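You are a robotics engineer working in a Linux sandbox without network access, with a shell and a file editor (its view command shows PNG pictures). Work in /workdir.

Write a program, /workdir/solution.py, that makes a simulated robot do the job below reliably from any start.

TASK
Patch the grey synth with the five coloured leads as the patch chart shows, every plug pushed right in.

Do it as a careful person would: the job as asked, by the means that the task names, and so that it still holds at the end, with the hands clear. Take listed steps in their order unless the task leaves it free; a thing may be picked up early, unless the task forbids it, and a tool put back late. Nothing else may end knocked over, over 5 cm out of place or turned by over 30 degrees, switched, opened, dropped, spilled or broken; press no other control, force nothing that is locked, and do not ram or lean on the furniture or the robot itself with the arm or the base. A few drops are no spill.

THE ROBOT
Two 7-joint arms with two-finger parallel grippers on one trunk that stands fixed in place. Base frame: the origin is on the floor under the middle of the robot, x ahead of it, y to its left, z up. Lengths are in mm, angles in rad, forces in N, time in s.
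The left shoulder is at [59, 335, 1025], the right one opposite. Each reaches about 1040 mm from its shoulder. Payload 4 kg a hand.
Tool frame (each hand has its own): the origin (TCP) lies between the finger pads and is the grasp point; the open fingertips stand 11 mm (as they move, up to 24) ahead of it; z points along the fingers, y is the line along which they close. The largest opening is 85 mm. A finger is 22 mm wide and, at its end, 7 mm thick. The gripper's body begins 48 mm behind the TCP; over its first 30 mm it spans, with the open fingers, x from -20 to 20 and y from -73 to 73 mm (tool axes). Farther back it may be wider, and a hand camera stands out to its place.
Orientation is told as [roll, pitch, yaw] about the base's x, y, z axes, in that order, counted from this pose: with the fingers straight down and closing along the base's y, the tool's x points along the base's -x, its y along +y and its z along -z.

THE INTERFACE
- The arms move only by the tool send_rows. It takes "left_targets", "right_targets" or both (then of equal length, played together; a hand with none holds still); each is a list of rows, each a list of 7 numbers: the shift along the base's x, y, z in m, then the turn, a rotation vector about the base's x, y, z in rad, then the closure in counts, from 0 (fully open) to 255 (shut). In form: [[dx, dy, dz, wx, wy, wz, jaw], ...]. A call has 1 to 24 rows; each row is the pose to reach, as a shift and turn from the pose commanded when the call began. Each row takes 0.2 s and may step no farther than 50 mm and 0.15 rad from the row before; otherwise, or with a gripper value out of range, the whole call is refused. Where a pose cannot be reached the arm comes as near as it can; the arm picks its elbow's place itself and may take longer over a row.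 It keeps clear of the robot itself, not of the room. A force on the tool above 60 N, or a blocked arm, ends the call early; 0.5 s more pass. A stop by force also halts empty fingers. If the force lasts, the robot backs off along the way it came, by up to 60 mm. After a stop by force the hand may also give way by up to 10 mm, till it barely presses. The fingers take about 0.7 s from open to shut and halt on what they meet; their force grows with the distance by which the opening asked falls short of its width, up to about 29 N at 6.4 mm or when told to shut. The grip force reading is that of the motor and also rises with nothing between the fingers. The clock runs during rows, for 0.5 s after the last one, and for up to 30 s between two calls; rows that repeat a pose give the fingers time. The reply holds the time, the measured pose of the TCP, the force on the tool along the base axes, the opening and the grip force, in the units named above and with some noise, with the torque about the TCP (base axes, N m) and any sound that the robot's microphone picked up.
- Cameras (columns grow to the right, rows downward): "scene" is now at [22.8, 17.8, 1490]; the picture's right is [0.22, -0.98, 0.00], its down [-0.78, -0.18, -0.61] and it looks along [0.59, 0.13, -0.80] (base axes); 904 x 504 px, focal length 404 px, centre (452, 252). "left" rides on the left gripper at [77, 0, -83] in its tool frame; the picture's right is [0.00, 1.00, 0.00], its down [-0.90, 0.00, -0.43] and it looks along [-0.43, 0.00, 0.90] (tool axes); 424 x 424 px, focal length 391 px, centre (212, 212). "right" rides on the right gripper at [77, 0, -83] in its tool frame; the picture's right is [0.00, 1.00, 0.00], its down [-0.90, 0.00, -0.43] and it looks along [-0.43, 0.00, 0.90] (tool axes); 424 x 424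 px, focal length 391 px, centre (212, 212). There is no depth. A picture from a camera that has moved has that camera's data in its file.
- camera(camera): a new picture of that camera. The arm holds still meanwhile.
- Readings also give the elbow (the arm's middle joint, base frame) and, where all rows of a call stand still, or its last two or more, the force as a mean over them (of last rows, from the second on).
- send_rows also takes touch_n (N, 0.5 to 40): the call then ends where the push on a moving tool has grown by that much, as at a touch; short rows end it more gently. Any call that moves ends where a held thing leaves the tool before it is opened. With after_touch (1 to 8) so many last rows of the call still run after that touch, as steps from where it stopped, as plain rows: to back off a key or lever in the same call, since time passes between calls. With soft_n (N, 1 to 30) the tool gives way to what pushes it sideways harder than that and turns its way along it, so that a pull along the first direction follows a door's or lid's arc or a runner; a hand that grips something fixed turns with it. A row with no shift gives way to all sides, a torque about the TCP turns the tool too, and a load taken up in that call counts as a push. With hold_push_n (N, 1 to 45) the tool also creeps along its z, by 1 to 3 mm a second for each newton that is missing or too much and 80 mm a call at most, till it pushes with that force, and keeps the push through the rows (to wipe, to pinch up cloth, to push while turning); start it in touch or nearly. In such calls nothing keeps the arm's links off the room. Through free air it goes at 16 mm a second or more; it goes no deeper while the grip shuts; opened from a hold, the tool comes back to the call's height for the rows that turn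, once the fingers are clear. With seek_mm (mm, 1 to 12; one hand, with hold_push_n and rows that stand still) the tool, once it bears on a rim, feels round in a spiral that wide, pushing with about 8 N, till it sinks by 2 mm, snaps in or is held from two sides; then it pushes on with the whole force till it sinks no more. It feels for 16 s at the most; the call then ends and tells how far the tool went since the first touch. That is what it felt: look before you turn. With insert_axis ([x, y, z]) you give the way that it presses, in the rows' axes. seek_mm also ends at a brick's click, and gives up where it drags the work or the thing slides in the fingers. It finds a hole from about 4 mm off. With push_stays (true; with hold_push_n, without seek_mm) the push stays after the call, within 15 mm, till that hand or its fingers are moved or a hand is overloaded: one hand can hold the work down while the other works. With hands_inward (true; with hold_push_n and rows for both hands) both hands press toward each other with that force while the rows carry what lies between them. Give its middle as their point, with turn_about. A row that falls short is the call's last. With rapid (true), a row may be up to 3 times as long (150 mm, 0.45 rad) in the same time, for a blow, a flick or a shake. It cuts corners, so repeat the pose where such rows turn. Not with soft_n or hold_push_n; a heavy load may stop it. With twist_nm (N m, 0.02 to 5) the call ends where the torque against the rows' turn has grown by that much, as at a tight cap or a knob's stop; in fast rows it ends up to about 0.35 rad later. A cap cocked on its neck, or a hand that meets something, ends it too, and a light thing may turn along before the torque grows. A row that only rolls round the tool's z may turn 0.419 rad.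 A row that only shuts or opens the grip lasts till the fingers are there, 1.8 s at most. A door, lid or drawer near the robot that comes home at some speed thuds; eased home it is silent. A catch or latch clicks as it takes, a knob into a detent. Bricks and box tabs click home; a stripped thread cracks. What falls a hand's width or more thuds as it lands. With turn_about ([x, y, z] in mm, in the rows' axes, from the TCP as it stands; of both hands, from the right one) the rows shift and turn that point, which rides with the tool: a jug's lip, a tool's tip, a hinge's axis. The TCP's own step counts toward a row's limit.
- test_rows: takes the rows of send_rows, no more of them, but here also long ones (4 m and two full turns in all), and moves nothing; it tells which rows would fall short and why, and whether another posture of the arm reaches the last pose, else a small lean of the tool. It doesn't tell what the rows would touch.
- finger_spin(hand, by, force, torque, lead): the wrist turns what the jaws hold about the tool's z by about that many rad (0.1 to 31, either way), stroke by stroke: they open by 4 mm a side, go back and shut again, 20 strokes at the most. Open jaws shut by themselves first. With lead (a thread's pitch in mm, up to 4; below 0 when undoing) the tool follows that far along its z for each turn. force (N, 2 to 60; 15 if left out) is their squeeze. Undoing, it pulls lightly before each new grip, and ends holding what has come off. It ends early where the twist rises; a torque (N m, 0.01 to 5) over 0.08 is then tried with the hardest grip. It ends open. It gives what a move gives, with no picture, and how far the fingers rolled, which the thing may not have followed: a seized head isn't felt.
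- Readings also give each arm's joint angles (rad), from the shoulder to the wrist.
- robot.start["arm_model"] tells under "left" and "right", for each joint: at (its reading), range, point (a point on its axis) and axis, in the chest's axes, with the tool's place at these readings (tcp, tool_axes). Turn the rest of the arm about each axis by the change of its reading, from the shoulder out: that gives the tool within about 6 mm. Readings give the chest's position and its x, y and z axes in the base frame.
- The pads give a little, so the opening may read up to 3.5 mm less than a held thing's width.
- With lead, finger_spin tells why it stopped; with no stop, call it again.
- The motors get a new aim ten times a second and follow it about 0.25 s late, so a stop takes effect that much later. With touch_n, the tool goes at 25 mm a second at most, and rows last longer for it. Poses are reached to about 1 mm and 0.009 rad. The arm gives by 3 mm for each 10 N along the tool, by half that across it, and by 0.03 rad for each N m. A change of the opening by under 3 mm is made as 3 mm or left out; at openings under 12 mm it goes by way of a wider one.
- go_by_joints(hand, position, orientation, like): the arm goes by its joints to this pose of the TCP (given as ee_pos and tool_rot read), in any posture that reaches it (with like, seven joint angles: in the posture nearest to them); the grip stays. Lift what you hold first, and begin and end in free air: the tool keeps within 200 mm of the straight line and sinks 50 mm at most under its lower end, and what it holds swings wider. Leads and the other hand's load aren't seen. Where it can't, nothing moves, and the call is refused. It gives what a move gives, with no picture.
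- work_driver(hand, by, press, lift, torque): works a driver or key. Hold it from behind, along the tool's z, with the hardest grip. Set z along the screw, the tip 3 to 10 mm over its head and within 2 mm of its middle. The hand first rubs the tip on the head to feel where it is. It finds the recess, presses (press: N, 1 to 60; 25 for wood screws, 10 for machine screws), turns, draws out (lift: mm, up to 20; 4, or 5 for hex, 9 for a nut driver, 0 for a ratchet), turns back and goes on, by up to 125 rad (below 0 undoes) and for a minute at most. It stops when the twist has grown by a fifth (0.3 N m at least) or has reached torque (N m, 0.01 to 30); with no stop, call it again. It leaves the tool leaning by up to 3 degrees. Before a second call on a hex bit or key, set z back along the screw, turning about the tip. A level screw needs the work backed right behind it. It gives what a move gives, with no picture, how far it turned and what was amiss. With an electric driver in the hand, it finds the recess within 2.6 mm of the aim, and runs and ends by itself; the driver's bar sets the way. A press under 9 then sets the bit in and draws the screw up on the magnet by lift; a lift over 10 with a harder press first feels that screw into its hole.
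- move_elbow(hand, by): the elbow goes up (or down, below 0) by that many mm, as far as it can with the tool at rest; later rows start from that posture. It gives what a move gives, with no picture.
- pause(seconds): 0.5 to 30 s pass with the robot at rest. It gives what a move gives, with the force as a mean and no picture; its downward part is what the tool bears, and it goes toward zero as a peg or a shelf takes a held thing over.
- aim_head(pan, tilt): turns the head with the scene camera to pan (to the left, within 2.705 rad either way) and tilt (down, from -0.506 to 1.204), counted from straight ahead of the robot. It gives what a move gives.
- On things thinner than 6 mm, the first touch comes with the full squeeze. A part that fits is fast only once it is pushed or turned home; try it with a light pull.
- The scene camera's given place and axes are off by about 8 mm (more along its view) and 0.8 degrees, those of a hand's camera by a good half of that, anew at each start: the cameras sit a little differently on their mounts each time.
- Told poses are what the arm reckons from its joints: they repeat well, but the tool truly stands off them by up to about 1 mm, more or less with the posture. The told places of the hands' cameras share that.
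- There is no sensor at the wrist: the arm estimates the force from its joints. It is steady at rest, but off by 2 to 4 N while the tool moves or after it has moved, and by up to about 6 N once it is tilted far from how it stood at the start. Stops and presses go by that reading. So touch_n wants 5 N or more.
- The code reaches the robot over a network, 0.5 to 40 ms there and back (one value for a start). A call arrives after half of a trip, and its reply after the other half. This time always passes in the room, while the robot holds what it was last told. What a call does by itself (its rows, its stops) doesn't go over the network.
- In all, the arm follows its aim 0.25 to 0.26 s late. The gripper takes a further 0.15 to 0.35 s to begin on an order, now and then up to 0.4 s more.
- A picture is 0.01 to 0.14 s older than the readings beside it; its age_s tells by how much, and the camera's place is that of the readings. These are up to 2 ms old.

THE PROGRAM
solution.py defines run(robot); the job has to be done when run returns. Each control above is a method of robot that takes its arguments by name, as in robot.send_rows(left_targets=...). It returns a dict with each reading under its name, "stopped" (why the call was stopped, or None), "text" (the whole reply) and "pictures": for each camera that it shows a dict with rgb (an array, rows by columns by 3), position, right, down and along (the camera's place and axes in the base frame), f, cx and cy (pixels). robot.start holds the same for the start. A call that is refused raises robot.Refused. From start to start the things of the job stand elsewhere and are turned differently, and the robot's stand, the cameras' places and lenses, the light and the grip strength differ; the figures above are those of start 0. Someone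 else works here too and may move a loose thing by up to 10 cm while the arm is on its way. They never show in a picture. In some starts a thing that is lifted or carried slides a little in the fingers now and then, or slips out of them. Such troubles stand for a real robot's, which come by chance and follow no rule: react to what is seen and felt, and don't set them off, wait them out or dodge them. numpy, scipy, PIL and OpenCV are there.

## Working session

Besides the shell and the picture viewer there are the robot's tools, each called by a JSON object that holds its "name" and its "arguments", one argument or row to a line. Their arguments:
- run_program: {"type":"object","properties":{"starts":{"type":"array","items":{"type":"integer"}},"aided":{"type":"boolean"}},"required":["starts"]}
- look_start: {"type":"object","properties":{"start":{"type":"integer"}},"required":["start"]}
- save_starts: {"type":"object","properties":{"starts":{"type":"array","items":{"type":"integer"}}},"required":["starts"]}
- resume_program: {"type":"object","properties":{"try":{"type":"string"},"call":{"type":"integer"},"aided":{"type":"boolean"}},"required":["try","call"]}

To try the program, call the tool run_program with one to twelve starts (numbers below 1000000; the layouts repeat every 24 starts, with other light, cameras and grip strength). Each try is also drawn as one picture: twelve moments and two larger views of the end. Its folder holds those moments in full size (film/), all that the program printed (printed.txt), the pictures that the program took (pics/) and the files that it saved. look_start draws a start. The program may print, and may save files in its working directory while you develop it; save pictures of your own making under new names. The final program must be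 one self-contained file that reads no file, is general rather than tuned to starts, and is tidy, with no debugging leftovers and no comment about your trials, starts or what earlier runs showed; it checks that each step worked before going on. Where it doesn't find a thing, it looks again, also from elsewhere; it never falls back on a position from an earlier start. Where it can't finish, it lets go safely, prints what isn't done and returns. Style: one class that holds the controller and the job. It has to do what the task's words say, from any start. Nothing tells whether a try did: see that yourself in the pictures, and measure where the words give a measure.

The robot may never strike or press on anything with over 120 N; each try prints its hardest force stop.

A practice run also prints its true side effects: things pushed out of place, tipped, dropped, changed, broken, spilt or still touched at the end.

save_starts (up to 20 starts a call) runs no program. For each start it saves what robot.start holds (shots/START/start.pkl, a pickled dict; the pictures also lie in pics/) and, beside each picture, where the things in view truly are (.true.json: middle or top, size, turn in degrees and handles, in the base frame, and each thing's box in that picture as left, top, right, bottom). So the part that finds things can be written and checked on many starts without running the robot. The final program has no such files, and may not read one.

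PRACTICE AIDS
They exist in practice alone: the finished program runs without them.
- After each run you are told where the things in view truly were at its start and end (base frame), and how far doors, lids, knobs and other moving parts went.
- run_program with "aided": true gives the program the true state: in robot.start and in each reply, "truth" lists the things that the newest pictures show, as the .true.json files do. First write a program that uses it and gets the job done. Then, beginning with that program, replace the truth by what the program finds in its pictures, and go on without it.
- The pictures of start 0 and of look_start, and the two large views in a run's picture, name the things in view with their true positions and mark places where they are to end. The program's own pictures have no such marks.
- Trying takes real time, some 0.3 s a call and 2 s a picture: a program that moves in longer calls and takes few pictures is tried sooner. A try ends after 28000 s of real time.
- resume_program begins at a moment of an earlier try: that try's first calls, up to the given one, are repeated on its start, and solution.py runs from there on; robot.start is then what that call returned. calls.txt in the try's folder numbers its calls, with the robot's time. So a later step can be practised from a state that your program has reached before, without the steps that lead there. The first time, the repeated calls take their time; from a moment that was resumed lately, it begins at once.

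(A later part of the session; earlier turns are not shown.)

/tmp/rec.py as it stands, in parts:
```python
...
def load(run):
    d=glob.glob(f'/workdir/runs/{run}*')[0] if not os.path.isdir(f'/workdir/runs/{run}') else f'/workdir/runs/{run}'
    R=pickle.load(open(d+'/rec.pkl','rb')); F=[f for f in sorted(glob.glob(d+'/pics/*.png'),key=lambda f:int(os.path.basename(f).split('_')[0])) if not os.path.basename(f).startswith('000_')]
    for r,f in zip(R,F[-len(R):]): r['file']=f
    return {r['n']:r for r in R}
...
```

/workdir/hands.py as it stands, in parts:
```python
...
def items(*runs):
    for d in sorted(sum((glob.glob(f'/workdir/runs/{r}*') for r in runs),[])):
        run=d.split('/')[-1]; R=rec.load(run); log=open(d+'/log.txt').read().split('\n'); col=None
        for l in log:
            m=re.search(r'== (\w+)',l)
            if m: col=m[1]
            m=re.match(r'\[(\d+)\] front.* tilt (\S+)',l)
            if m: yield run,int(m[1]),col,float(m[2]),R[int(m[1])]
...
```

```bash
cd /workdir && cat src/e_plan.py
```

```text
    # ------------------------------------------------------------------ choosing what to do

    def reaches(self, pose, point=TCP):
        """Whether the arm can put a point of the tool at a pose, and keep off the wall."""
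        axes = hand_axes(*pose[3:])
        place = pose[:3] - axes @ point
        return (WRIST_RANGE[0] < np.linalg.norm(place + axes @ WRIST - SHOULDER) < WRIST_RANGE[1] and abs(pose[3]) < 2.3
                and (place + self.outline @ axes.T)[:, 1].max() < self.wall - 6)

    def collides(self, pose):
        """Whether a hand pose is out of reach or meets something."""
        points = pose[:3] + self.outline @ hand_axes(*pose[3:]).T
        u, d, h = self.local(points).T
        hit = (np.abs(u) < SYNTH_HALF_WIDTH + 4) & (d < 5) & (d > -SYNTH_DEPTH - 4) & (h < SYNTH_HEIGHT + 4)
        for jack in self.filled:
            hit |= (np.abs(u - JACKS[jack, 0]) < 12) & (d > 0) & (d < 42) & (h < JACKS[jack, 2] + 9)
        hit |= (h < 85) & (self.read_map(self.map.layers['foreign'], points) > 0.5)
        return hit.any() or not self.reaches(pose)

    def grasp_for(self, pose, grips=GRIPS):
        """The first of the grips that the hand can take at a pose (x, y, yaw); None if it can take none."""
        return next((grasp for grip in grips if not self.collides(grasp := table_grasp(pose, *grip))), None)

    @staticmethod
    def clearance(pose, points, own=False):
        """The distance from the axis of a plug at that pose to the nearest of the points on a lead."""
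        along, aside = relative(points, pose)
        distance = np.hypot(along - np.clip(along, -10, 15), aside)
        itself = (np.abs(aside) < 4) & (along > 10) & (along < PIN_TIP + 4)
        if own:
            itself |= (along < BARREL_FRONT + 4) & (np.abs(aside) < 9.5 + 0.6 * np.maximum(-20 - along, 0))
        return distance[~itself].min(initial=100)

    def room_at(self, plug, colours=COLOURS):
        return min(self.clearance(plug.pose, self.mapped_points(colour), colour == plug.colour) for colour in colours)

    def failures(self, colour, pose):
        """How often a lead has been tried for at that place."""
        return sum(other == colour and np.linalg.norm(place[:2] - pose[:2]) < 12 for other, place in self.attempts)

    def empty_jacks(self, colour):
        return [jack for jack in self.patch[colour] if jack not in self.filled]

    def on_table(self, u, d, turn=0.0):
        """The pose (x, y, yaw) at a place by the synth, turned to the left from facing it."""
        return np.r_[self.at([u, d, 0])[:2], self.panel[2] + turn]

    def facing(self, u, d, h, tilt=HANG_TILT):
        """The hand's pose at a place by the synth, facing it."""
        return np.r_[self.at([u, d, h]), self.panel[2], 0, tilt]

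    def loop_shape(self, colour):
        """Points below a lead once it has both its plugs in."""
        left, right = np.sort(JACKS[list(self.patch[colour]), 0])
        middle, half = (left + right) / 2, max(16, 0.27 * (right - left))
        depth = 166 - 0.0015 * (right - left) ** 2
        corners = ((left, 0), (left, 45), (middle - half, depth - 35), (middle, depth),
                   (middle + half, depth - 35), (right, 45), (right, 0))
        return polyline(*[self.on_table(*corner)[:2] for corner in corners])

    def unfit(self, colour, pose):
        """The cost of laying a plug at a pose (x, y, yaw), whatever other leads lie there."""
        if self.grasp_for(pose, GRIPS[:1]) is None or pose[0] < self.edge + 55:
            return 2.0
        unseen = not np.isfinite(self.read_map(self.map.slant, placed(grid((-20, 20), (-20, 20)), pose))).all()
        return 0.3 * unseen + 0.4 * self.failures(colour, pose) + max(0, abs(self.local([*pose[:2], 0])[0]) - 220) / 100

    def landings(self, colour, jack):
        """Ways to lay down a hanging lead's far plug as the other goes to a jack: the plug's pose, its cost, the path."""
        home = JACKS[jack, 0]
        for side, apart, d in grid((-1, 1), range(110, 201, 15), range(130, 221, 30)):
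            u = home + side * (apart + 24)
            over = d - HANGS_BEHIND
            path = [self.facing(u, over, HANG_HEIGHT), self.facing(u - side * 10, over, HANGS_BELOW - 12),
                    self.facing((u + home) / 2 - side * 10, (over + 50) / 2, HANGS_BELOW - 90)]
            pose = self.on_table(home + side * apart, d, -side * np.arctan2(apart, 180 - d))
            if np.hypot(apart + BOOT_END, d - 40) < LEASH and self.reaches(path[0], tip_in(GRIPS[0])):
                yield pose, self.unfit(colour, pose) + abs(apart - 170) / 600 + abs(d - 190) / 600, path

    def grips_at(self, jack, filled):
        """The grips with which the arm can push a plug into a jack between the filled ones."""
        lean = lean_for(jack, frozenset(filled))
        place = self.at(JACKS[jack] - [0, PIN_LENGTH + 6, 0])
        return [grip for grip in GRIPS
                if lean is not None and self.reaches(np.r_[place, self.panel[2], lean, grip[0]], tip_in(grip))]

    def ready_plugs(self, colour, grips=GRIPS, beside=COLOURS):
        """The loose plugs of a lead that the hand can take from between the leads named, the freest first."""
        plugs = [plug for plug in self.loose_plugs(colour) if self.grasp_for(plug.pose, grips) is not None
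                 and self.failures(colour, plug.pose) < 2 and self.room_at(plug, beside) > ROOM - 3]
        return sorted(plugs, key=lambda plug: self.failures(colour, plug.pose) - min(self.room_at(plug), 30) / 20
                      + 0.5 * self.grasp_for(plug.pose, grips)[5])

    def plan(self, colours):
        """Of the loose leads, the one to take now, its first jack and the path that lays down its other plug.

        That begins the order in which plugs are least likely to lie under or beside other leads.
        """
        def risk(room, doubt):
            return 1 / (1 + np.exp((room - ROOM) / doubt))

        def risks(colour, poses, doubt):
            """Poses by leads by (as it lies, once it is patched): the risk that it is in the fingers' way."""
            table = np.reshape([[(risk(self.clearance(pose, lying[other], other == colour), doubt),
                                  risk(self.clearance(pose, loops[other]), doubt + 4)) for other in COLOURS]
                                for pose in poses], (-1, len(COLOURS), 2))
            return table * [1, 0.9]
        lying, loops = ({colour: shape(colour) for colour in COLOURS} for shape in (self.mapped_points, self.loop_shape))
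        taking = {colour: risks(colour, [plug.pose for plug in self.ready_plugs(colour, beside=[colour])], 2) for colour in colours}
        laying = {}
        for colour in colours:
            for jack in self.patch[colour]:
                ways = list(self.landings(colour, jack))
                table = risks(colour, [way[0] for way in ways], 7)
                table[:, COLOURS.index(colour)] = 0
                laying[jack] = table, np.array([way[1] for way in ways]), [way[2] for way in ways]

        @cache
        def awkward(jack, filled):
            return min((0.1 * bool(lean_for(jack, filled)) + tilt / 2 for tilt, _ in self.grips_at(jack, filled)),
                       default=np.inf)

        @cache
        def best(left):
            done = [int(colour in colours and colour not in left) for colour in COLOURS]
            filled = frozenset(self.filled).union(*(self.patch[colour] for colour in colours if colour not in left))
            options = []
            for colour in left:
                freeing = taking[colour][:, range(len(COLOURS)), done].max(1).min(initial=1)
                cost = freeing * (0.3 + 0.08 * len(left)) + 0.15 * len(left) * self.setbacks[colour]
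                cost += best(tuple(other for other in left if other != colour))[0]
                for first, second in permutations(self.patch[colour]):
                    table, costs, paths = laying[first]
                    costs = costs + table[:, range(len(COLOURS)), done].max(1)
                    if paths:
                        reaching = awkward(first, filled) + awkward(second, filled | {first})
                        options.append((cost + reaching + costs.min(), (colour, first, paths[costs.argmin()])))
            return min(options, key=lambda option: option[0], default=(np.inf if left else 0, None))
        cost, step = best(tuple(colours))
        self.note('plan cost', round(cost, 2))
        if cost == np.inf:
            raise RuntimeError('the hand cannot get at all the jacks')
        return step

    def pinch_for(self, colour, near=None):
        """The grasp on a lead's cord where the fingers have the most room; None if they have none."""
        points = np.concatenate([self.mapped_points(other) for other in COLOURS])
        options = []
        for piece in self.cord_pieces(colour):
            along, aside = relative(points, piece)
            beside = np.abs(aside) > 4 + along ** 2 / 60
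            room = np.hypot(np.maximum(np.abs(along) - 4, 0), aside)[beside].min(initial=25)
            for pose in (piece, piece + np.pi * UP):
                grasp = self.grasp_for(pose, CORD_GRIPS)
                if (grasp is not None and room > 13 and pose[0] > self.edge + 15
                        and (near is None or np.linalg.norm((grasp - near)[:2]) < 40)):
                    cost = self.failures(colour, grasp) - room / 12 + grasp[5] + 0.2 * abs(grasp[3])
                    options.append((cost + abs(self.local([*pose[:2], 0])[1] - 200) / 300, grasp))
        return min(options, key=lambda option: option[0], default=(0, None))[1]

    def lane_for(self, colour, tilt):
        """The path that lays a hanging lead across the table where its plugs are most likely to lie free."""
        points = np.concatenate([self.mapped_points(other) for other in COLOURS if other != colour])
        options = []
        for side, u, d in grid((-1, 1), range(-300, 301, 30), range(90, 211, 30)):
            path = [self.facing(u, d, HANG_HEIGHT - 20), self.facing(u - side * 260, d, 14, tilt)]
            if self.reaches(path[0], FINGERTIP) and not self.collides(path[1] + np.r_[FINGERTIP, 0, 0, 0]):
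                spots = [self.on_table(u - side * back, d + leg, -side * np.pi / 2)
                         for leg in (55, -55) for back in (65, 115, 165)]
                costs = [min(self.unfit(colour, spot), 1) + (self.clearance(spot, points) < ROOM + 8)
                         + 5 * (spot[0] < self.edge + 45) for spot in spots]
                crowded = self.clearance(path[1][[0, 1, 3]], points) < ROOM + 15
                options.append((np.dot(costs, [1, 1, 1, 0.5, 0.5, 0.5]) + 1.5 * crowded + abs(u - side * 130) / 500, path))
        return min(options, key=lambda option: option[0])[1]
```

```bash
cd /workdir && cat src/f_act.py src/z_dbg.py
```

```text
    # ------------------------------------------------------------------ handling a plug

    def look_closely(self, place, yaw):
        """Maps the table afresh from above a place, if it can with the hand turned to yaw."""
        station = (*place[:2], TABLE + 230, yaw, 0.35)
        if not self.reaches(camera_pose(*station)):
            station = (max(place[0], 450), np.clip(place[1], -130, self.wall - 70), TABLE + 230, 0, 0.2)
        self.draw_map(*self.look_from(station), fresh=0.35)

    def grip(self, grasp, jaw):
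        """Comes down on a grasp pose and shuts the fingers. Gives their opening; None if something is in the way."""
        self.set_jaw(jaw)
        over = grasp + np.r_[20 * UP, 0, 0, 0]
        if not self.travel(np.r_[over[:2], self.pose()[2], over[3:]], over, step=20, rest=2):
            return None
        self.settle(over)
        before = self.force()
        arrived = self.travel(grasp, step=6, rest=2)
        self.note('down', self.pose() - grasp, self.force() - before)
        if not arrived or (self.force() - before)[2] > 6 or self.pose()[2] > grasp[2] + 1.8:
            return None
        self.set_jaw(SHUT)
        return self.set_jaw(SHUT)

    def let_go(self):
        """Opens the fingers a little and leaves the way they point, till the hand is high over everything."""
        if self.jaw == SHUT:
            self.set_jaw(FOR_PLUG)
            self.set_jaw(FOR_PLUG)
        for _ in range(3):
            here = self.pose()
            away = here + np.r_[-self.tool()[1][:, 2] * np.clip(TABLE + 135 - here[2], 0, 110), 0, 0, 0]
            if self.travel(away, np.r_[away[:2], max(here[2], TABLE + 190), here[3], 0, here[5]], step=25):
                return

    def carry(self, *stops, point=TCP):
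        """Like travel, but slowly and minding the force, lest something that has caught shift the synth."""
        for index, stop in enumerate(stops, 1):
            self.travel(stop, point=point, step=15, rest=2 * (index == len(stops)), touch_n=SNAG_FORCE)
            if (self.state['stopped'] or self.state['left_grip_width'] < 1
                    or np.linalg.norm((self.pose(point) - stop)[:3]) > 6):
                self.note('   stalled', self.force(), self.state['left_grip_width'])
                return False
        return True

    def lifting(self, start):
        """The poses by which a lead is lifted from a hand pose till it hangs free in front of the synth."""
        u, d, _ = self.local(start[:3])
        top = self.at([u, max(d, 100), HANG_HEIGHT])
        top[:2] = max(top[0], 450), np.clip(top[1], -80, self.wall - 70)
        return [np.r_[start[:2], TABLE + CARRY_HEIGHT, start[3:]], np.r_[top, 0, 0, HANG_TILT]]

    def transfer(self, plug, grasp, jack, landing):
        """Takes a plug from the table to a jack and pushes it home; if that fails, puts it back.

        With a landing path the whole lead is lifted, and draped over the others so that its second plug lies free.
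        """
        width = self.grip(grasp, FOR_PLUG)
        self.note('shut', width)
        if width is None or abs(width - 2 * PLUG_RADIUS) > 2:
            return False
        hold = held(plug.pose, self.pose())
        start = self.pose(hold.tip)
        way = self.lifting(start)
        way = way + landing if landing else way[:1]
        if self.carry(*way, self.facing(JACKS[jack, 0], 50, CARRY_HEIGHT + 10, 0.61), point=hold.tip):
            self.checked = self.follow_panel(self.look())
            self.note('front', self.checked, 'tilt', round(hold.tilt, 2), 'width', self.state['left_grip_width'])
            if self.checked and self.insert(hold, jack):
                return True
        self.put_back(start, hold.tip)
        return False

    def put_back(self, start, tip):
        here = self.pose(tip)
        if self.state['left_grip_width'] < PLUG_RADIUS:
            return
        over = [np.r_[pose[:2], max(here[2], TABLE + CARRY_HEIGHT), pose[3:]] for pose in (here, start)]
        if np.linalg.norm(here[:2] - start[:2]) > 15:
            self.travel(*over, point=tip, step=15)
        self.travel(start + np.r_[20 * UP, 0, 0, 0], point=tip, step=15)
        self.carry(start + np.r_[4 * UP, 0, 0, 0], point=tip)

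    def lean_at(self, jack):
        return lean_for(jack, frozenset(self.filled))

    def jack_axes(self, jack):
        """The directions into a jack, and to the right and up as the hand leans there."""
        return hand_axes(self.panel[2], self.lean_at(jack), 0) * [1, 1, -1]

    def jack_pose(self, jack, tilt, *offset):
        """The hand's pose, told for the pin's tip, at an offset along a jack's axes."""
        place = self.at(JACKS[jack]) + np.median(self.offsets, 0) + self.jack_axes(jack) @ offset
        return np.r_[place, self.panel[2], self.lean_at(jack), tilt]

    def depth(self, tip, jack):
        return (self.pose(tip)[:3] - self.at(JACKS[jack])) @ ahead(self.panel[2])

    def push_home(self, tip, jack, pushed, unloaded):
        """Pushes a plug on from the depth commanded so far, and eases off. Tells whether it snapped in."""
        forward, _, up = self.jack_axes(jack).T
        way, snapped = forward + 0.08 * up, False
        for target in (max(pushed, 12), 19, 22, 25, 28, 31):
            self.nudge((target - pushed) * way)
            pushed = target
            self.note(' push', pushed, (self.pose(tip)[:3] - self.at(JACKS[jack])) @ self.jack_axes(jack), self.force() - unloaded)
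            depth = self.depth(tip, jack)
            snapped = self.heard('snap') and depth > PIN_LENGTH - 4
            if snapped or not 7.3 < depth < PIN_LENGTH + 4 or (unloaded - self.force()) @ forward > PUSH_FORCE:
                break
        self.nudge((depth + 1 - pushed) * way, step=4)
        return snapped

    def insert(self, hold, jack):
        """Feels for the jack with the pin and pushes the plug home; else ends clear of the panel.

        If the pin finds the mouth but jams there, the plug dips in the fingers, and the hand tilts to make up for it.
        """
        forward, _, up = self.jack_axes(jack).T
        tip, found = hold.tip, False
        over = self.jack_pose(jack, hold.tilt, -18, 0, max(25, 85 - JACKS[jack, 2]))
        if self.carry(over, self.jack_pose(jack, hold.tilt, -12, 0, 0), point=tip):
            trials = [(0, *offset) for offset in PROBES]
            while trials and self.state['left_grip_width'] > PLUG_RADIUS:
                dip, right, high = trials.pop(0)
                aim = self.jack_pose(jack, hold.tilt + dip, -4, right, high)
                self.travel(aim, point=tip, step=3, rest=2)
                if not self.settle(aim, tip):
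                    self.note('   unsettled', self.pose(tip) - aim)
                    break
                unloaded = self.force()
                self.nudge(11 * forward)
                self.note(' probe', right, high, dip, (self.pose(tip)[:3] - self.at(JACKS[jack])) @ self.jack_axes(jack), self.force() - unloaded, 'roll', round(aim[4], 2))
                if self.depth(tip, jack) < 3.3:
                    self.nudge(-11 * forward, step=4)
                    continue
                offset = self.pose(tip)[:3] - self.at(JACKS[jack]) - self.depth(tip, jack) * forward + SAG * up
                shift = offset - np.median(self.offsets, 0)
                if not found:
                    found, tip = True, tip - shift @ self.tool()[1]
                    trials = [(dip, 0, 0) for dip in sorted(DIPS, key=lambda dip: abs(dip - shift @ up / PIN_LENGTH))]
                if self.push_home(tip, jack, 7, unloaded):
                    self.offsets.append(offset)
                    return True
                self.nudge(-(self.depth(tip, jack) + 8) * forward, step=4)
            self.travel(self.jack_pose(jack, hold.tilt, -14, 0, 0), point=tip, step=4)
        self.travel(over, point=tip, step=12)
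        return False

    def grip_at_jack(self, jack, out=0.0):
        """Grips a plug that stands in a jack, that far out. Gives its tip and tilt in the hand; None if it has none."""
        grip = next(iter(self.grips_at(jack, self.filled)), None)
        if grip is None:
            raise RuntimeError(f'the {self.filled[jack]} plug cannot be got at')
        high, over, on = (self.jack_pose(jack, grip[0], PIN_LENGTH - out, 0, height) for height in (130, 50, 0))
        hold, self.jaw = SimpleNamespace(tip=tip_in(grip), tilt=grip[0]), FOR_PLUG
        if not (self.travel(high, over, point=hold.tip, step=25) and self.carry(on, point=hold.tip)):
            return None
        hold.unloaded = self.force()
        self.set_jaw(SHUT)
        return hold if abs(self.set_jaw(SHUT) - 2 * PLUG_RADIUS) < 2 else None

    def press_in(self, jack, out):
        if hold := self.grip_at_jack(jack, out):
            self.push_home(hold.tip, jack, PIN_LENGTH - out, hold.unloaded)
        self.let_go()

    def unplug(self, jack):
        """Draws a plug out of its jack and clear of the others. Tells whether the hand has it there."""
        hold, forward = self.grip_at_jack(jack), ahead(self.panel[2])
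        if hold is None:
            return False
        self.checked = False
        for _ in range(8):
            self.nudge(-3 * forward)
            self.note(' pull', self.depth(hold.tip, jack), self.force() - hold.unloaded)
            if (self.force() - hold.unloaded) @ forward > PUSH_FORCE:
                self.nudge((PIN_LENGTH - self.depth(hold.tip, jack) + 7) * forward)
                return False
        return self.carry(self.jack_pose(jack, hold.tilt, -18, 0, 60), point=hold.tip)

    def lay_out(self, colour):
        """Takes a lead whose plugs the fingers can't get at by its cord or from its jack, and lays it where they can."""
        self.setbacks[colour] += 1
        seated = [jack for jack in self.patch[colour] if jack in self.filled]
        self.note('==', colour, 'lay', seated)
        if seated:
            holding = self.unplug(*seated)
            if holding:
                del self.filled[seated[0]]
        elif (grasp := self.pinch_for(colour)) is not None:
            self.look_closely(grasp, grasp[3])
            closer = self.pinch_for(colour, near=grasp)
            self.attempts.append((colour, grasp))
            self.note('pinch at', self.uv(grasp[[0, 1, 3]]), closer is not None and self.uv(closer[[0, 1, 3]]))
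            holding = closer is not None and (self.grip(closer, FOR_CORD) or 0) > 0.9
            self.note('pinch', self.state['left_grip_width'])
        else:
            return
        if holding:
            start = self.pose(FINGERTIP)
            lane = self.lane_for(colour, start[5])
            self.note('lane', self.local(lane[0][:3]).round(), self.local(lane[1][:3]).round())
            self.carry(*self.lifting(start)[len(seated):], *lane, point=FINGERTIP)
        self.let_go()

    # ------------------------------------------------------------------ the job

    def inspect(self):
        """How far each plug stands out of its jack, NaN if it is gone; None if the synth had to be found anew."""
        stations = np.array([-110, 0, 125])
        views = self.look_from(*[(*self.at([u, 110, 215]), self.panel[2], 0.78) for u in stations])
        if not self.follow_panel(*views):
            self.find_panel()
            return None
        outs = {}
        for jack, colour in self.filled.items():
            view = views[np.abs(stations - JACKS[jack, 0]).argmin()]
            middle = self.at(JACKS[jack] + [0, BARREL_FRONT, 0])
            outs[jack] = -self.barrel_shifts(view, colour, middle, ahead(self.panel[2]))[1]
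        self.note('inspect', *(f'{self.filled[jack][0]}{jack}:{out:.1f}' for jack, out in outs.items()))
        return outs

    def check_panel(self):
        """Sees that the synth is in place and its plugs are in, more strictly after the pop of one coming out."""
        outs = self.inspect()
        if outs is None:
            return
        self.checked, limit, self.popped = True, 2.5 if self.popped else 6, False
        for jack, out in outs.items():
            if np.isnan(out):
                del self.filled[jack]
            elif out > limit:
                self.press_in(jack, out)
                self.checked = False

    def place(self, plug, jack, landing):
        """Takes a plug to its jack, if a close look bears out that the fingers have room for it."""
        self.note('==', plug.colour, jack, self.uv(plug.pose), 'room', round(self.room_at(plug)), 'landing', landing and self.local(landing[0][:3]).round())
        self.attempts.append((plug.colour, plug.pose))
        self.look_closely(plug.pose, nearest_turn(plug.pose[2]))
        for found in self.loose_plugs(plug.colour):
            grasp = self.grasp_for(found.pose, self.grips_at(jack, self.filled))
            self.note('close', self.uv(found.pose), round(found.score, 2), 'room', round(self.room_at(found)))
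            if np.linalg.norm((found.pose - plug.pose)[:2]) < 12 and grasp is not None and self.room_at(found) > ROOM - 3:
                if self.transfer(found, grasp, jack, landing):
                    self.filled[jack] = plug.colour
                    self.checked &= len(self.filled) < 2 * len(COLOURS)
                self.let_go()
                return

    def next_step(self):
        """The lead to deal with next, its jack and, if both its plugs are loose, the path that lays down the other."""
        for colour in COLOURS:
            if len(empty := self.empty_jacks(colour)) == 1:
                return colour, *empty, None
        return self.plan([colour for colour in COLOURS if self.empty_jacks(colour)])

    def patch_all(self):
        self.clear_the_stage()
        self.patch = self.find_patch(self.find_panel())
        self.note('panel', self.panel, self.mount, len(self.sightings), 'wall', round(self.wall), 'edge', round(self.edge), self.patch)
        searches = 0
        for _ in range(ROUNDS):
            if self.popped or not self.checked:
                self.check_panel()
            elif len(self.filled) == 2 * len(COLOURS):
                return
            elif not self.survey(*SURVEYS[searches % len(SURVEYS)]):
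                self.note('no jacks seen')
                self.checked, searches = False, searches + 1
            else:
                colour, jack, landing = self.next_step()
                if plugs := self.ready_plugs(colour, self.grips_at(jack, self.filled)):
                    self.place(plugs[0], jack, landing)
                    searches = 0
                else:
                    if searches or self.loose_plugs(colour):
                        self.lay_out(colour)
                    searches += 1
        raise RuntimeError('too many attempts failed')

    def run(self):
        try:
            self.patch_all()
        except (RuntimeError, self.robot.Refused) as trouble:
            open_leads = [colour for colour in COLOURS if list(self.filled.values()).count(colour) < 2]
            print(f'Not done: {trouble}. Leads not patched: {", ".join(open_leads) or "none"}.')
        self.let_go()
        self.travel(HOME)


def run(robot):
    Patcher(robot).run()


import pickle as _pk, time as _tm, traceback as _tb
np.set_printoptions(precision=2, suppress=True, linewidth=220, legacy='1.25')
class _Robot:
    def __init__(s, r): s.r = r; s.start = r.start; s.Refused = r.Refused; s.n = 0; s.log = open('log.txt', 'w'); s.rec = []; s.truth = {}; s.state = None; s.t0 = _tm.time()
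    def __getattr__(s, k):
        f = getattr(s.r, k)
        def g(**kw):
            r = f(**kw); s.n += 1
            if k == 'move_elbow': print('   [%d] elbow' % s.n, s.state and s.state['left_elbow'], r['left_elbow'], np.subtract(r['left_ee_pos'], s.state['left_ee_pos']) if s.state else '', r['text'][:0], file=s.log, flush=True)
            extra = [l[:130] for l in r['text'].split('\n') if l != 'heard: snap' and any(w in l for w in ('heard', 'leant', 'short', 'block', 'left the', 'slid', 'could not'))]
            if extra or r.get('stopped'): print('   [%d]' % s.n, (r.get('stopped') or '')[:110], extra, file=s.log, flush=True)
            if 'left_ee_pos' in r: s.state = {a: b for a, b in r.items() if a not in ('pictures', 'truth')}
            if k == 'camera':
                s.truth = r.get('truth') or []
                s.rec.append(dict(n=s.n, cam=kw['camera'], pic={a: b for a, b in r['pictures'][kw['camera']].items() if a != 'rgb'}, truth=s.truth, state=s.state))
            return r
        return g
class _Dbg(Patcher):
    def note(s, *a): print('[%d]' % s.robot.n, *a, file=s.robot.log, flush=True)
    def uv(s, p): return (*s.local([*p[:2], 0])[:2].round().astype(int).tolist(), round(np.degrees(nearest_turn(p[2] - s.panel[2], 0))))
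    def next_step(s):
        s.note('loose', ' '.join(c[0].upper() + str(s.uv(p.pose)) for c in COLOURS for p in s.loose_plugs(c)))
        col = {'red': (255, 0, 0), 'green': (0, 255, 0), 'blue': (60, 60, 255), 'yellow': (255, 255, 0), 'white': (255, 255, 255), 'foreign': (90, 0, 90)}
        V = sum(s.map.layers[k][..., None] * np.array(col[k]) for k in col) + (s.map.slant < 9)[..., None] * 40
        cv2.imwrite('map%03d.png' % s.robot.n, np.clip(V, 0, 255).astype(np.uint8).transpose(1, 0, 2)[::-1, ::-1, ::-1])
        t = _tm.process_time(); r = Patcher.next_step(s); s.note('plan cost time', round(_tm.process_time() - t, 1)); return r
    def look(s, camera='left'):
        v = Patcher.look(s, camera); s.robot.rec[-1].update(panel=s.panel, mount=s.mount, filled=dict(s.filled), jaw=s.jaw, wall=s.wall, edge=s.edge)
        if s.jaw == SHUT and 0:
            p, R = s.tool()
            for t in s.robot.truth:
                if t['name'].endswith('plug') and np.linalg.norm(t['centre'] - p) < 35: s.note('   true in hand', R.T @ (t['centre'] - p), t['yaw'], t['tilt'])
        return v
    def travel(s, *a, **k):
        ok = Patcher.travel(s, *a, **k)
        if not ok and (s.state['stopped'] or k.get('rest', 1)): s.note('   NOT ARRIVED', np.array(a[-1]), s.pose(k.get('point', TCP)), np.array(s.state['left_joint angles']), s.state['left_elbow'])
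        s.elbow = max(getattr(s, 'elbow', -999), s.state['left_elbow'][1] - s.wall) if s.chart is not None else -999
        return ok
def run(robot):
    r = _Robot(robot); p = _Dbg(r)
    try: p.run()
    except Exception: _tb.print_exc(file=r.log); print('EXC')
    p.note('end', p.state['time_s'], 'real', round(_tm.time() - r.t0), 'elbow', round(p.elbow), len(p.filled)); print('filled', len(p.filled), 'time', p.state['time_s'], 'attempts', len(p.attempts))
    _pk.dump(r.rec, open('rec.pkl', 'wb'))
```

```bash
cd /workdir && sed -n '/def arm/,$p' src_016/b_move.py; grep -n "prepare\|take_posture\|foresee" src_016/*.py | cut -c1-170
```

```text
    def arm(self, postures):
        """For each row of joint angles: the joints' places and axes, and the tool's place and axes."""
        model = self.robot.start['arm_model']['left']
        turn = np.tile(np.transpose(self.state['chest axes']), (len(postures), 1, 1))
        shift, places, axes = self.state['chest position'], [], []
        for point, axis, angles in zip(model['point'], model['axis'], (postures - model['at']).T):
            places.append(turn @ point + shift)
            axes.append(turn @ axis)
            turn = Rotation.from_rotvec(axes[-1] * angles[:, None]).as_matrix() @ turn
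            shift = places[-1] - turn @ point
        return np.stack(places, 1), np.stack(axes, 1), turn @ model['tcp'] + shift, turn @ np.transpose(model['tool_axes'])

    def foresee(self, postures, frames):
        """Where postures lead as the arm follows tool frames by the least joint motion, and their margins.

        A margin tells how far the elbow stays from the wall and the head, and the joints from their ends.
        """
        low, high = np.transpose(self.robot.start['arm_model']['left']['range'])
        margins = []
        for place, axes in frames:
            joints, spins, tcp, tool = self.arm(postures)
            effects = np.concatenate([np.cross(spins, tcp[:, None] - joints) / 1000, spins], 2)
            miss = np.c_[(place - tcp) / 1000, Rotation.from_matrix(axes @ tool.transpose(0, 2, 1)).as_rotvec()]
            elbow = joints[:, 3]
            margins += [self.wall - ELBOW_RADIUS - elbow[:, 1], np.hypot(elbow[:, 0], elbow[:, 1]) - 170,
                        250 * np.minimum(postures - low, high - postures).min(1)]
            damped = effects.transpose(0, 2, 1) @ effects + 2e-4 * np.eye(6)
            postures = postures + (effects @ np.linalg.solve(damped, miss[..., None]))[..., 0]
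        return postures, np.min(margins, 0)

    def take_posture(self, *poses):
        """Puts the arm, at home, into the posture from which it follows the hand through the poses most freely."""
        guesses = np.array([(0.3 + 0.7 * swing, 0.3, swing, 1.7, -0.3 * swing, 1, -0.3) for swing in span(1.6, 0.1)])
        postures, _ = self.foresee(guesses, tool_frames([HOME]) * 6)
        _, margins = self.foresee(postures, tool_frames([HOME, *poses, HOME], step=25))
        self.note('posture', margins.round()[::2], ndimage.minimum_filter1d(margins, 3).argmax())
        turn = Rotation.from_matrix(hand_axes(*HOME[3:]) * [-1, 1, -1]).as_euler('xyz')
        self.state = self.robot.go_by_joints(hand='left', position=HOME[:3].tolist(), orientation=turn.tolist(),
                                             like=postures[ndimage.minimum_filter1d(margins, 3).argmax()].tolist())
        self.note('   took', postures[ndimage.minimum_filter1d(margins, 3).argmax()], np.array(self.state['left_joint angles']), self.pose() - HOME)

    def prepare(self, *poses):
        """Changes the arm's posture unless it can follow the hand through the poses and home as it is."""
        frames = tool_frames([self.pose(), *poses, HOME], step=25)
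        if self.foresee(np.array([self.state['left_joint angles']]), frames)[1][0] < 35:
            self.travel(HOME)
            self.take_posture(*poses)

    def clear_the_stage(self):
        """Parks the right hand and takes the left one home, where its camera is on the far side."""
        shift = (np.array([380, -400, 1120]) - self.tool('right')[0]) / 1000
        count = 1 + int(np.linalg.norm(shift) / 0.045)
        self.state = self.robot.send_rows(
            right_targets=[[*map(float, shift * k / count), 0, 0, 0, OPEN] for k in range(1, count + 1)])
        self.travel(np.r_[HOME[:3], self.pose()[3:]])
        self.take_posture()

src_016/b_move.py:69:    def foresee(self, postures, frames):
src_016/b_move.py:87:    def take_posture(self, *poses):
src_016/b_move.py:90:        postures, _ = self.foresee(guesses, tool_frames([HOME]) * 6)
src_016/b_move.py:91:        _, margins = self.foresee(postures, tool_frames([HOME, *poses, HOME], step=25))
src_016/b_move.py:98:    def prepare(self, *poses):
src_016/b_move.py:101:        if self.foresee(np.array([self.state['left_joint angles']]), frames)[1][0] < 35:
src_016/b_move.py:103:            self.take_posture(*poses)
src_016/b_move.py:112:        self.take_posture()
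src_016/c_see.py:20:        self.prepare(*poses, *then)
src_016/c_see.py:24:                self.prepare(pose)
src_016/c_see.py:168:            self.prepare(aside)
src_016/f_act.py:168:        self.prepare(high, on)
```

```bash
cd /workdir && ls runs/018_start21 | head -30; head -c 1200 runs/018_start21/calls.txt; echo; cat seg.sh; sh seg.sh 018_start21 257 345 | cut -c1-150 | head -70
```

```text
calls.txt
film
film.png
log.txt
map032.png
map065.png
map094.png
map130.png
map161.png
map195.png
map223.png
map257.png
map385.png
map417.png
map438.png
map472.png
map509.png
map557.png
map621.png
pics
printed.txt
rec.pkl
solution.py
1 5.0 s send_rows
2 6.8 s send_rows
3 15.4 s go_by_joints
4 17.3 s send_rows
5 18.4 s aim_head
6 18.4 s camera
7 19.9 s move_elbow
8 22.3 s send_rows
9 23.1 s move_elbow
10 23.1 s camera
11 24.1 s move_elbow
12 24.9 s send_rows
13 28.0 s move_elbow
14 29.7 s send_rows
15 29.7 s camera
16 30.6 s move_elbow
17 31.7 s send_rows
18 32.9 s move_elbow
19 34.2 s send_rows
20 34.2 s camera
21 37.0 s send_rows
22 37.1 s camera
23 39.0 s send_rows
24 39.0 s camera
25 41.9 s send_rows
26 41.9 s camera
27 44.4 s send_rows
28 44.4 s camera
29 46.6 s send_rows
30 46.6 s camera
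31 48.7 s send_rows
32 48.7 s camera
33 52.0 s send_rows
34 52.1 s camera
35 53.9 s send_rows
36 56.1 s send_rows
37 57.0 s send_rows
38 58.7 s send_rows
39 60.2 s send_rows
40 61.1 s send_rows
41 65.2 s send_rows
42 76.0 s send_rows
43 78.9 s send_rows
44 81.7 s send_rows
45 87.4 s send_rows
46 94.5 s send_rows
47 94.5 s camera
48 97.2 s send_rows
49 99.2 s send_rows
50 100.7 s send_rows
51 101.6 s send_rows
52 102.5 s send_rows
53 104.4 s send_rows
54 105.9 s send_rows
55 107.4 s send_rows
56 108.5 s send_rows
57 109.9 s send_rows
58 110.8 s send_rows
59 112.5 s send_rows
60 114.6 s send_rows
61 114.6 s camera
62 116.8 s
# usage: seg.sh RUN_startN from to
awk -v a=$2 -v b=$3 '{ if (match($0,/\[[0-9]+\]/)) n=substr($0,RSTART+1,RLENGTH-2)+0; if (n>=a && n<=b) print }' runs/$1/log.txt | grep -v -E "plan cost|posture|took" | cut -c1-${4:-210}
[257] loose R(-17, 159, 24) R(22, 145, 21) W(-56, 187, 89)
[257] == white 6 (-56, 187, 89) room 31 landing None
[259] close (-55, 187, 91) 1.0 room 31
[264] down [-0.28 -0.75  0.26 -0.01  0.01  0.  ] [ 0.2 -1.3  1.8]
[266] shut 12.0
[270] front True tilt 0.26 width 12.0
[274]  probe 0.0 0.0 0 [5.7  0.12 0.73] [-2.1 -2.   2.1] roll 0.0
[275]  push 12 [ 9.1  -0.08 -1.35] [-6.2  1.1  0.7]
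[276]  push 19 [10.73  0.07 -1.84] [-14.4   4.    2.5]
[277]  push 22 [17.53  1.43 -1.79] [-5.4  0.9 -0.9]
[278]  push 25 [17.52  1.39 -1.87] [-10.9   3.5   1.9]
[279]  push 28 [19.87  1.95 -2.37] [-13.5   4.1   1.3]
[285]  probe 0 0 0.1 [6.94 0.65 1.2 ] [ 0.   1.  -1.3] roll 0.0
[286]  push 12 [10.43  1.52  0.18] [-2.9  0.4 -2.6]
[287]  push 19 [16.44  1.7  -0.61] [-2.6 -0.8 -3.8]
[288]  push 22 [17.55  1.65 -0.52] [-6.4  0.4 -2.8]
[289]  push 25 [18.53  1.87 -0.77] [-9.4  1.7 -2.2]
[295]  probe 0 0 0.0 [ 6.55 -0.32  0.74] [-0.3  0.6 -1.3] roll 0.0
[296]  push 12 [9.04 1.28 1.56] [-9.2  2.5  1.2]
[297]  push 19 [9.16 1.26 1.6 ] [-19.5   5.8   6.4]
[298]  push 22 [13.77  1.69  1.8 ] [-18.6   4.1   4.7]
[299]  push 25 [15.63  2.02  0.93] [-18.1   3.6   4.3]
[300]  push 28 [19.87  2.75  0.26] [-15.8   2.9   2.1]
[306]  probe 0 0 0.2 [7.26 0.11 0.92] [-0.7  2.3  0.7] roll 0.0
[307]  push 12 [11.53 -0.17  1.26] [-0.9  1.2  2.6]
[308]  push 19 [13.62 -0.63  0.75] [-10.3   5.1   2.5]
[309]  push 22 [13.63 -0.67  0.62] [-17.4   8.1   4.9]
[310]  push 25 [15.53  0.06 -0.2 ] [-17.    7.4   4.6]
[311]  push 28 [18.51  0.49 -0.4 ] [-16.9   4.7   4.5]
[317]  probe 0 0 -0.1 [ 6.99 -0.08  0.2 ] [ 2.2 -1.2 -1.2] roll 0.0
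[318]  push 12 [12.71 -0.15  0.7 ] [ 1.7 -1.5  0.4]
[319]  push 19 [18.83 -0.18  1.74] [ 0.  -0.9  0.8]
[325]  probe 0 0 0.3 [6.71 0.23 0.36] [ 1.5 -0.4  1.3] roll 0.0
[326]  push 12 [11.48  1.03  0.66] [ 0.2 -0.2  0.4]
[327]  push 19 [18.21  0.8   0.86] [ 2.2 -1.4  0.2]
[344] no jacks seen
   [345] elbow [95.0, 125.2, 1391.0] [132.0, 188.1, 1414.1] [ 0.3 -0.2  0.4] 
```

```bash
cd /workdir && python3 -c "
import pickle,numpy as np
np.set_printoptions(precision=3,suppress=True,linewidth=200)
s=pickle.load(open('shots/0/start.pkl','rb'))
m=s['arm_model']['left']
for k,v in m.items(): print(k,np.array(v).tolist())
"; grep -h "\] elbow" runs/018_start{2,16}/log.txt | head -8 | cut -c1-150; cat t_plan.py | head -40
```

```text
at [-0.13771, 0.30456, -0.3817, 1.5694, 0.11676, 1.28945, 2.88084]
range [[-3.05433, 3.05433], [-2.19911, 2.19911], [-3.05433, 3.05433], [0.03491, 2.53073], [-3.05433, 3.05433], [-2.04204, 2.04204], [-3.05433, 3.05433]]
point [[60.0, 330.0, -128.4], [59.3, 335.3, 0.0], [120.9, 350.3, 200.7], [181.9, 352.8, 402.1], [374.0, 295.1, 345.1], [472.3, 268.7, 315.8], [472.4, 268.5, 148.3]]
axis [[0.0, 0.0, -1.0], [-0.1373, 0.9905, 0.0], [0.297, 0.0412, 0.954], [0.2246, 0.968, -0.1117], [0.9285, -0.2474, -0.2769], [0.2575, 0.9663, 0.0003], [0.0008, 0.0, -1.0]]
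slides [False, False, False, False, False, False, False]
tcp [472.6, 268.5, 6.3]
tool_axes [[-1.0, -0.0003, -0.0008], [-0.0003, 1.0, 0.0], [0.0008, 0.0, -1.0]]
   [105] elbow [262.0, 356.1, 1392.9] [262.0, 356.1, 1392.9] [ 0.1 -0.3  0.1] 
   [107] elbow [327.2, 408.9, 1341.1] [326.0, 410.0, 1341.0] [-0.3 -0.3 -0.2] 
   [120] elbow [255.0, 377.1, 1395.0] [255.0, 377.1, 1395.0] [0. 0. 0.] 
   [122] elbow [260.9, 405.0, 1387.0] [260.9, 376.9, 1392.0] [-0.1 -0.1 -0.4] 
   [124] elbow [269.1, 406.1, 1382.1] [270.9, 358.0, 1388.1] [ 0.5 -0.2  0. ] 
   [126] elbow [303.8, 411.0, 1358.0] [303.8, 411.0, 1358.0] [-0.1  0.2  0.4] 
   [212] elbow [267.0, 409.0, 1383.0] [265.1, 387.0, 1388.0] [ 0.  -0.2  0. ] 
   [214] elbow [286.0, 407.1, 1370.9] [285.8, 372.1, 1377.0] [ 0.  -0.2 -0.5] 
import numpy as np,cv2,rec,sys,time
import solution; from solution import *
GOOD={'red':(0,9),'yellow':(4,7),'green':(5,10),'blue':(3,11),'white':(6,13)}
def build(R,ns):
    p,_=rec.patcher(R[ns[-1]]); V=[rec.patcher(R[n])[1] for n in ns]
    p.__class__=solution._Dbg; p.robot=SimpleNamespace(n=999,log=sys.stdout); p.patch=GOOD
    it=iter(V[:3]); p.look_from=lambda *a: V[:3]
    t=time.time(); print('synth ok',p.survey(*SURVEYS[0]),round(time.time()-t,1))
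    for v in V[3:]: p.draw_map(v,0.3)
    return p
if __name__=='__main__':
    R=rec.load(sys.argv[1]); p=build(R,[int(a) for a in sys.argv[2:]])
    t=time.time(); plug,jack=p.next_step(); print(plug.colour,jack,p.uv(plug.pose),p.room_at(plug),round(time.time()-t,1))
    for c in COLOURS:
        for g in p.loose_plugs(c):
            r=p.room_at(g); print(c,p.uv(g.pose),round(g.score,2),round(r),(None if p.grasp_for(g.pose) is None else p.grasp_for(g.pose)[5]))
            if r<ROOM or p.grasp_for(g.pose) is None: t=time.time(); p.plan_drag(g); print(round(time.time()-t,1))
```

```bash
cd /workdir && cat > pushes2.py <<'E'
import sys,re,glob
for f in sorted(glob.glob('runs/%s_start*/log.txt'%sys.argv[1])):
    if len(sys.argv)>2 and f.split('start')[1].split('/')[0] not in sys.argv[2:]: continue
    out=[];cur=None
    for l in open(f):
        m=re.search(r'== (\w+) (\d+)',l)
        if m: name=m[1][0]+m[2]; k=0
        m=re.search(r' probe (\S+) (\S+) (\S+) \[(.*?)\] \[(.*?)\]',l)
        if m:
            k+=1
            if k<=int(__import__('os').environ.get('K',1)): v=[float(x) for x in m[4].split()]; cur=[name+' %.1f,%.1f|'%(v[1],v[2])]; out.append(cur)
            else: cur=None
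        m=re.search(r' push (\S+) \[(.*?)\] \[(.*?)\]',l)
        if m and cur is not None:
            v=[float(x) for x in m[2].split()];F=[float(x) for x in m[3].split()]
            cur.append('%.1f:%.0f(%.0f)'%(v[0],(F[0]**2+F[1]**2)**.5,F[2]))
    print(f)
    for c in out[:11]: print('  ',' '.join(c))
E
python3 pushes2.py 018 0 8 9 21 22
```

```text
runs/018_start0/log.txt
   b11 0.4,-0.6| 8.6:5(-1) 14.6:7(-0)
   b3 0.3,-0.6| 9.2:7(1) 14.6:9(1)
   g10 0.4,-0.4| 8.1:7(0) 13.7:11(1)
   g5 0.2,-0.3| 8.8:5(0) 15.0:6(1)
   w13 0.4,-0.4| 8.8:5(0) 14.5:6(-1)
   w6 0.5,-0.8| 9.1:5(-1) 14.9:6(-1)
   y4 0.1,-0.1| 8.3:7(-0) 14.1:8(-0)
   y7 0.4,-0.7| 9.4:4(-2) 11.7:13(2) 15.4:9(-1)
   r9 0.2,-0.9| 8.6:5(-1) 14.2:6(-1)
   r0 0.2,-0.1| 9.2:6(0) 15.0:8(1)
runs/018_start21/log.txt
   g5 0.0,-0.8| 9.1:7(1) 14.7:8(-0)
   g10 0.1,-0.2| 9.2:3(-1) 11.9:12(2) 15.6:11(2)
   b11 -0.1,-0.9| 8.7:6(2) 14.3:9(3)
   b3 -0.2,-0.3| 9.4:7(2) 15.2:8(-0)
   y4 -0.2,-0.5| 8.8:5(-0) 14.9:7(-1)
   y7 0.1,-0.5| 9.3:7(-3) 14.8:8(-2)
   w13 -0.1,-0.8| 8.6:4(2) 14.4:6(1)
   w6 0.1,0.7| 9.1:6(1) 10.7:15(2) 17.5:5(-1) 17.5:11(2) 19.9:14(1)
   w6 -0.1,0.8| 9.4:7(-0) 12.1:14(1) 16.3:14(1)
   r9 -0.4,0.2| 7.8:7(0) 14.5:6(0)
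   r0 -0.1,-0.7| 9.2:5(-2) 15.2:7(-1) 10.6:3(2) 11.0:15(5) 12.2:16(4) 17.9:12(2) 18.5:15(4) 10.0:5(2) 10.3:18(5) 12.7:16(5) 16.3:15(3) 19.6:15(3) 5.1:13(4)
runs/018_start22/log.txt
   b11 0.2,-0.4| 8.4:8(0) 14.2:9(-0)
   b3 0.2,-0.0| 8.1:5(2) 14.1:6(2)
   g10 0.5,-0.2| 8.5:8(0) 13.8:13(2)
   g5 0.2,0.1| 8.8:8(2) 13.8:9(1)
   w13 0.5,1.4|
   w6 0.1,-0.5| 8.7:6(-1) 14.5:8(-0)
   y4 0.0,-0.6| 8.8:6(1) 14.4:8(1)
   y7 0.1,-0.2| 8.3:8(2) 13.7:10(1)
   r9 -0.5,-0.6| 7.9:7(1) 13.7:9(1)
   r0 0.3,-0.8| 9.1:7(0) 14.3:8(-0)
runs/018_start8/log.txt
   b11 0.1,-0.6| 8.7:7(-1) 14.7:8(0)
   b3 -0.3,-1.3| 9.1:4(-3) 11.8:12(-1) 15.8:10(-2)
   g10 0.3,-0.8| 9.2:9(0) 14.5:11(-1)
   g5 0.0,-1.6| 9.5:7(-1) 15.9:8(-0)
   y4 -0.1,-1.0| 9.1:5(-1) 15.1:7(-2)
   y7 -0.2,-0.5| 10.3:6(0) 16.1:7(0)
   r9 -0.6,-0.6| 8.6:6(-1) 12.1:14(2) 12.8:19(4) 12.9:25(6)
   r9 -0.6,-0.1| 8.5:6(2) 12.0:14(3) 12.6:20(5) 12.7:25(6)
runs/018_start9/log.txt
   b11 0.7,-0.8| 8.6:7(0) 14.1:9(-2)
   b3 0.7,-0.6| 8.0:8(-2) 13.7:11(-1)
   g10 0.8,0.0| 8.9:6(2) 14.6:7(1)
   g5 0.9,-0.3| 8.3:9(2) 13.4:11(2)
   y4 0.5,-0.6| 8.7:6(0) 14.3:7(-0)
   y7 0.7,-0.3| 8.3:8(2) 13.7:11(1)
   r9 0.5,-1.0| 8.3:6(-2) 14.1:9(-1)
   r0 0.5,-1.2| 8.7:7(-3) 14.3:9(0)
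   w13 1.0,-0.8| 8.5:6(0) 14.5:8(2)
   w6 1.0,-0.8| 8.4:7(0) 14.2:10(1)
```

```bash
cd /workdir && cat > inhand.py <<'E'
import sys,pickle,numpy as np
from scipy.spatial.transform import Rotation
np.set_printoptions(precision=1,suppress=True,linewidth=200,legacy='1.25')
for run in sys.argv[1:]:
    R=pickle.load(open('runs/%s/rec.pkl'%run,'rb')); print(run)
    for r in R:
        if r.get('jaw')==255 and r['truth']:
            s=r['state']; p=np.array(s['left_ee_pos']); A=Rotation.from_euler('xyz',s['left_tool_rot']).as_matrix()*[-1,1,-1]
            tilt=np.degrees(np.arccos(-A[2,2]))
            for t in r['truth']:
                if 'plug' in t['name'] and np.linalg.norm(t['centre']-p)<35:
                    print('  ',r['n'],t['name'],A.T@(t['centre']-p),'yaw %.1f'%(t['yaw']-np.degrees(r['panel'][2])),'tilt',t.get('tilt'),'hand %.1f'%tilt,'F',s['left_gripper_force'])
E
python3 inhand.py 018_start21 018_start8 018_start0; python3 - <<'E'
import pickle
R=pickle.load(open('/workdir/runs/018_start21/rec.pkl','rb'))
for r in R:
    if r['n'] in (32,270,344,379,502):
        for t in r['truth']:
            if 'plug' not in t['name'] and 'lead' not in t['name']: print(r['n'],{k:v for k,v in t.items() if k in('name','centre','yaw')})
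print(R[-1]['truth'][0])
E
```

```text
018_start21
   47 green plug [ 2.1  0.2 21.9] yaw -90.8 tilt 110 hand 34.6 F 28.8
   75 green plug [ 1.1 -0.2 22.2] yaw 84.2 tilt 110 hand 35.1 F 28.7
   112 blue plug [ 3.6 -0.3 21.3] yaw -88.8 tilt 110 hand 34.7 F 29.0
   143 blue plug [ 1.7  0.2 22. ] yaw -88.9 tilt 109 hand 34.8 F 28.7
   177 yellow plug [ 2.2 -0.1 21.9] yaw -89.8 tilt 110 hand 34.9 F 28.9
   207 yellow plug [ 2.2 -0.5 22.4] yaw 84.2 tilt 110 hand 35.0 F 29.0
   239 white plug [ 3.4 -0.3 21.9] yaw -90.8 tilt 110 hand 34.8 F 29.3
   270 white plug [ 2.8  0.6 20.7] yaw -93.8 tilt 105 hand 34.7 F 28.5
   398 white plug [ 1.4  0.4 19.9] yaw -93.9 tilt 104 hand 35.2 F 28.4
   454 red plug [ 3.2  0.  20.6] yaw -84.9 tilt 107 hand 34.8 F 28.0
   483 red plug [ 3.1  0.3 22. ] yaw 93.1 tilt 110 hand 34.8 F 28.2
018_start8
   40 blue plug [ 4.3  1.  21.4] yaw -90.0 tilt 111 hand 35.0 F 28.8
   71 blue plug [ 3.  -0.1 21.2] yaw 92.0 tilt 110 hand 34.9 F 28.6
   107 green plug [ 4.   0.4 21.9] yaw -90.0 tilt 111 hand 34.8 F 28.8
   137 green plug [ 2.6  1.1 21. ] yaw 86.0 tilt 111 hand 34.8 F 28.5
   195 yellow plug [ 3.9  0.1 22.1] yaw 95.0 tilt 111 hand 35.2 F 29.0
   225 yellow plug [ 1.7 -0.2 21.4] yaw -72.9 tilt 110 hand 34.9 F 29.7
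   289 red plug [ 3.8 -0.4 22. ] yaw -92.6 tilt 110 hand 34.8 F 28.6
   390 red plug [ 2.6 -0.5 21.9] yaw -91.6 tilt 109 hand 34.6 F 29.5
   505 red plug [ 2.9  0.3 22.4] yaw -90.6 tilt 111 hand 34.7 F 28.7
   542 red plug [ 3.3  0.2 21.6] yaw -94.4 tilt 111 hand 35.4 F 28.6
   785 red plug [ 1.9 -0.4 21.1] yaw 78.3 tilt 114 hand 34.9 F 28.9
018_start0
   42 blue plug [ 2.2 -0.9 21.7] yaw -89.8 tilt 110 hand 35.1 F 28.5
   73 blue plug [ 2.  -0.4 22.5] yaw 94.2 tilt 110 hand 34.8 F 28.5
   111 green plug [ 2.7  0.1 22. ] yaw -89.8 tilt 110 hand 34.8 F 29.1
   139 green plug [ 1.8 -0.4 21.7] yaw 91.2 tilt 110 hand 35.2 F 29.6
   173 white plug [ 2.3 -0.6 22.7] yaw -89.8 tilt 110 hand 34.8 F 28.8
   202 white plug [ 1.2 -0.8 21.9] yaw 88.2 tilt 110 hand 34.9 F 29.0
   235 yellow plug [ 2.3 -0.7 22.4] yaw -90.8 tilt 110 hand 34.8 F 28.9
   264 yellow plug [ 0.8  0.1 21.4] yaw -78.8 tilt 110 hand 35.2 F 28.6
   298 red plug [ 2.3 -0.3 21.2] yaw -91.8 tilt 111 hand 34.8 F 28.7
   331 red plug [ 2.9 -0.1 21.5] yaw 93.2 tilt 110 hand 34.9 F 29.1
32 {'name': 'patch synth', 'centre': [748.0, 189.0, 780.0], 'yaw': -110.0}
270 {'name': 'patch synth', 'centre': [748.0, 189.0, 780.0], 'yaw': -110.0}
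344 {'name': 'patch synth', 'centre': [756.0, 185.0, 780.0], 'yaw': -106.0}
379 {'name': 'patch synth', 'centre': [756.0, 185.0, 780.0], 'yaw': -106.0}
379 {'name': 'lamp arm', 'centre': [608.0, -188.0, 759.0], 'yaw': -100.0}
502 {'name': 'patch synth', 'centre': [756.0, 185.0, 780.0], 'yaw': -106.0}
502 {'name': 'lamp arm', 'centre': [608.0, -188.0, 759.0], 'yaw': -100.0}
{'name': 'green patch lead', 'centre': [603.0, 162.0, 782.0], 'corners': [[558.0, 154.0, 803.0], [634.0, 109.0, 736.0], [677.0, 191.0, 767.0], [576.0, 194.0, 797.0]], 'top_z': 804.0}
```

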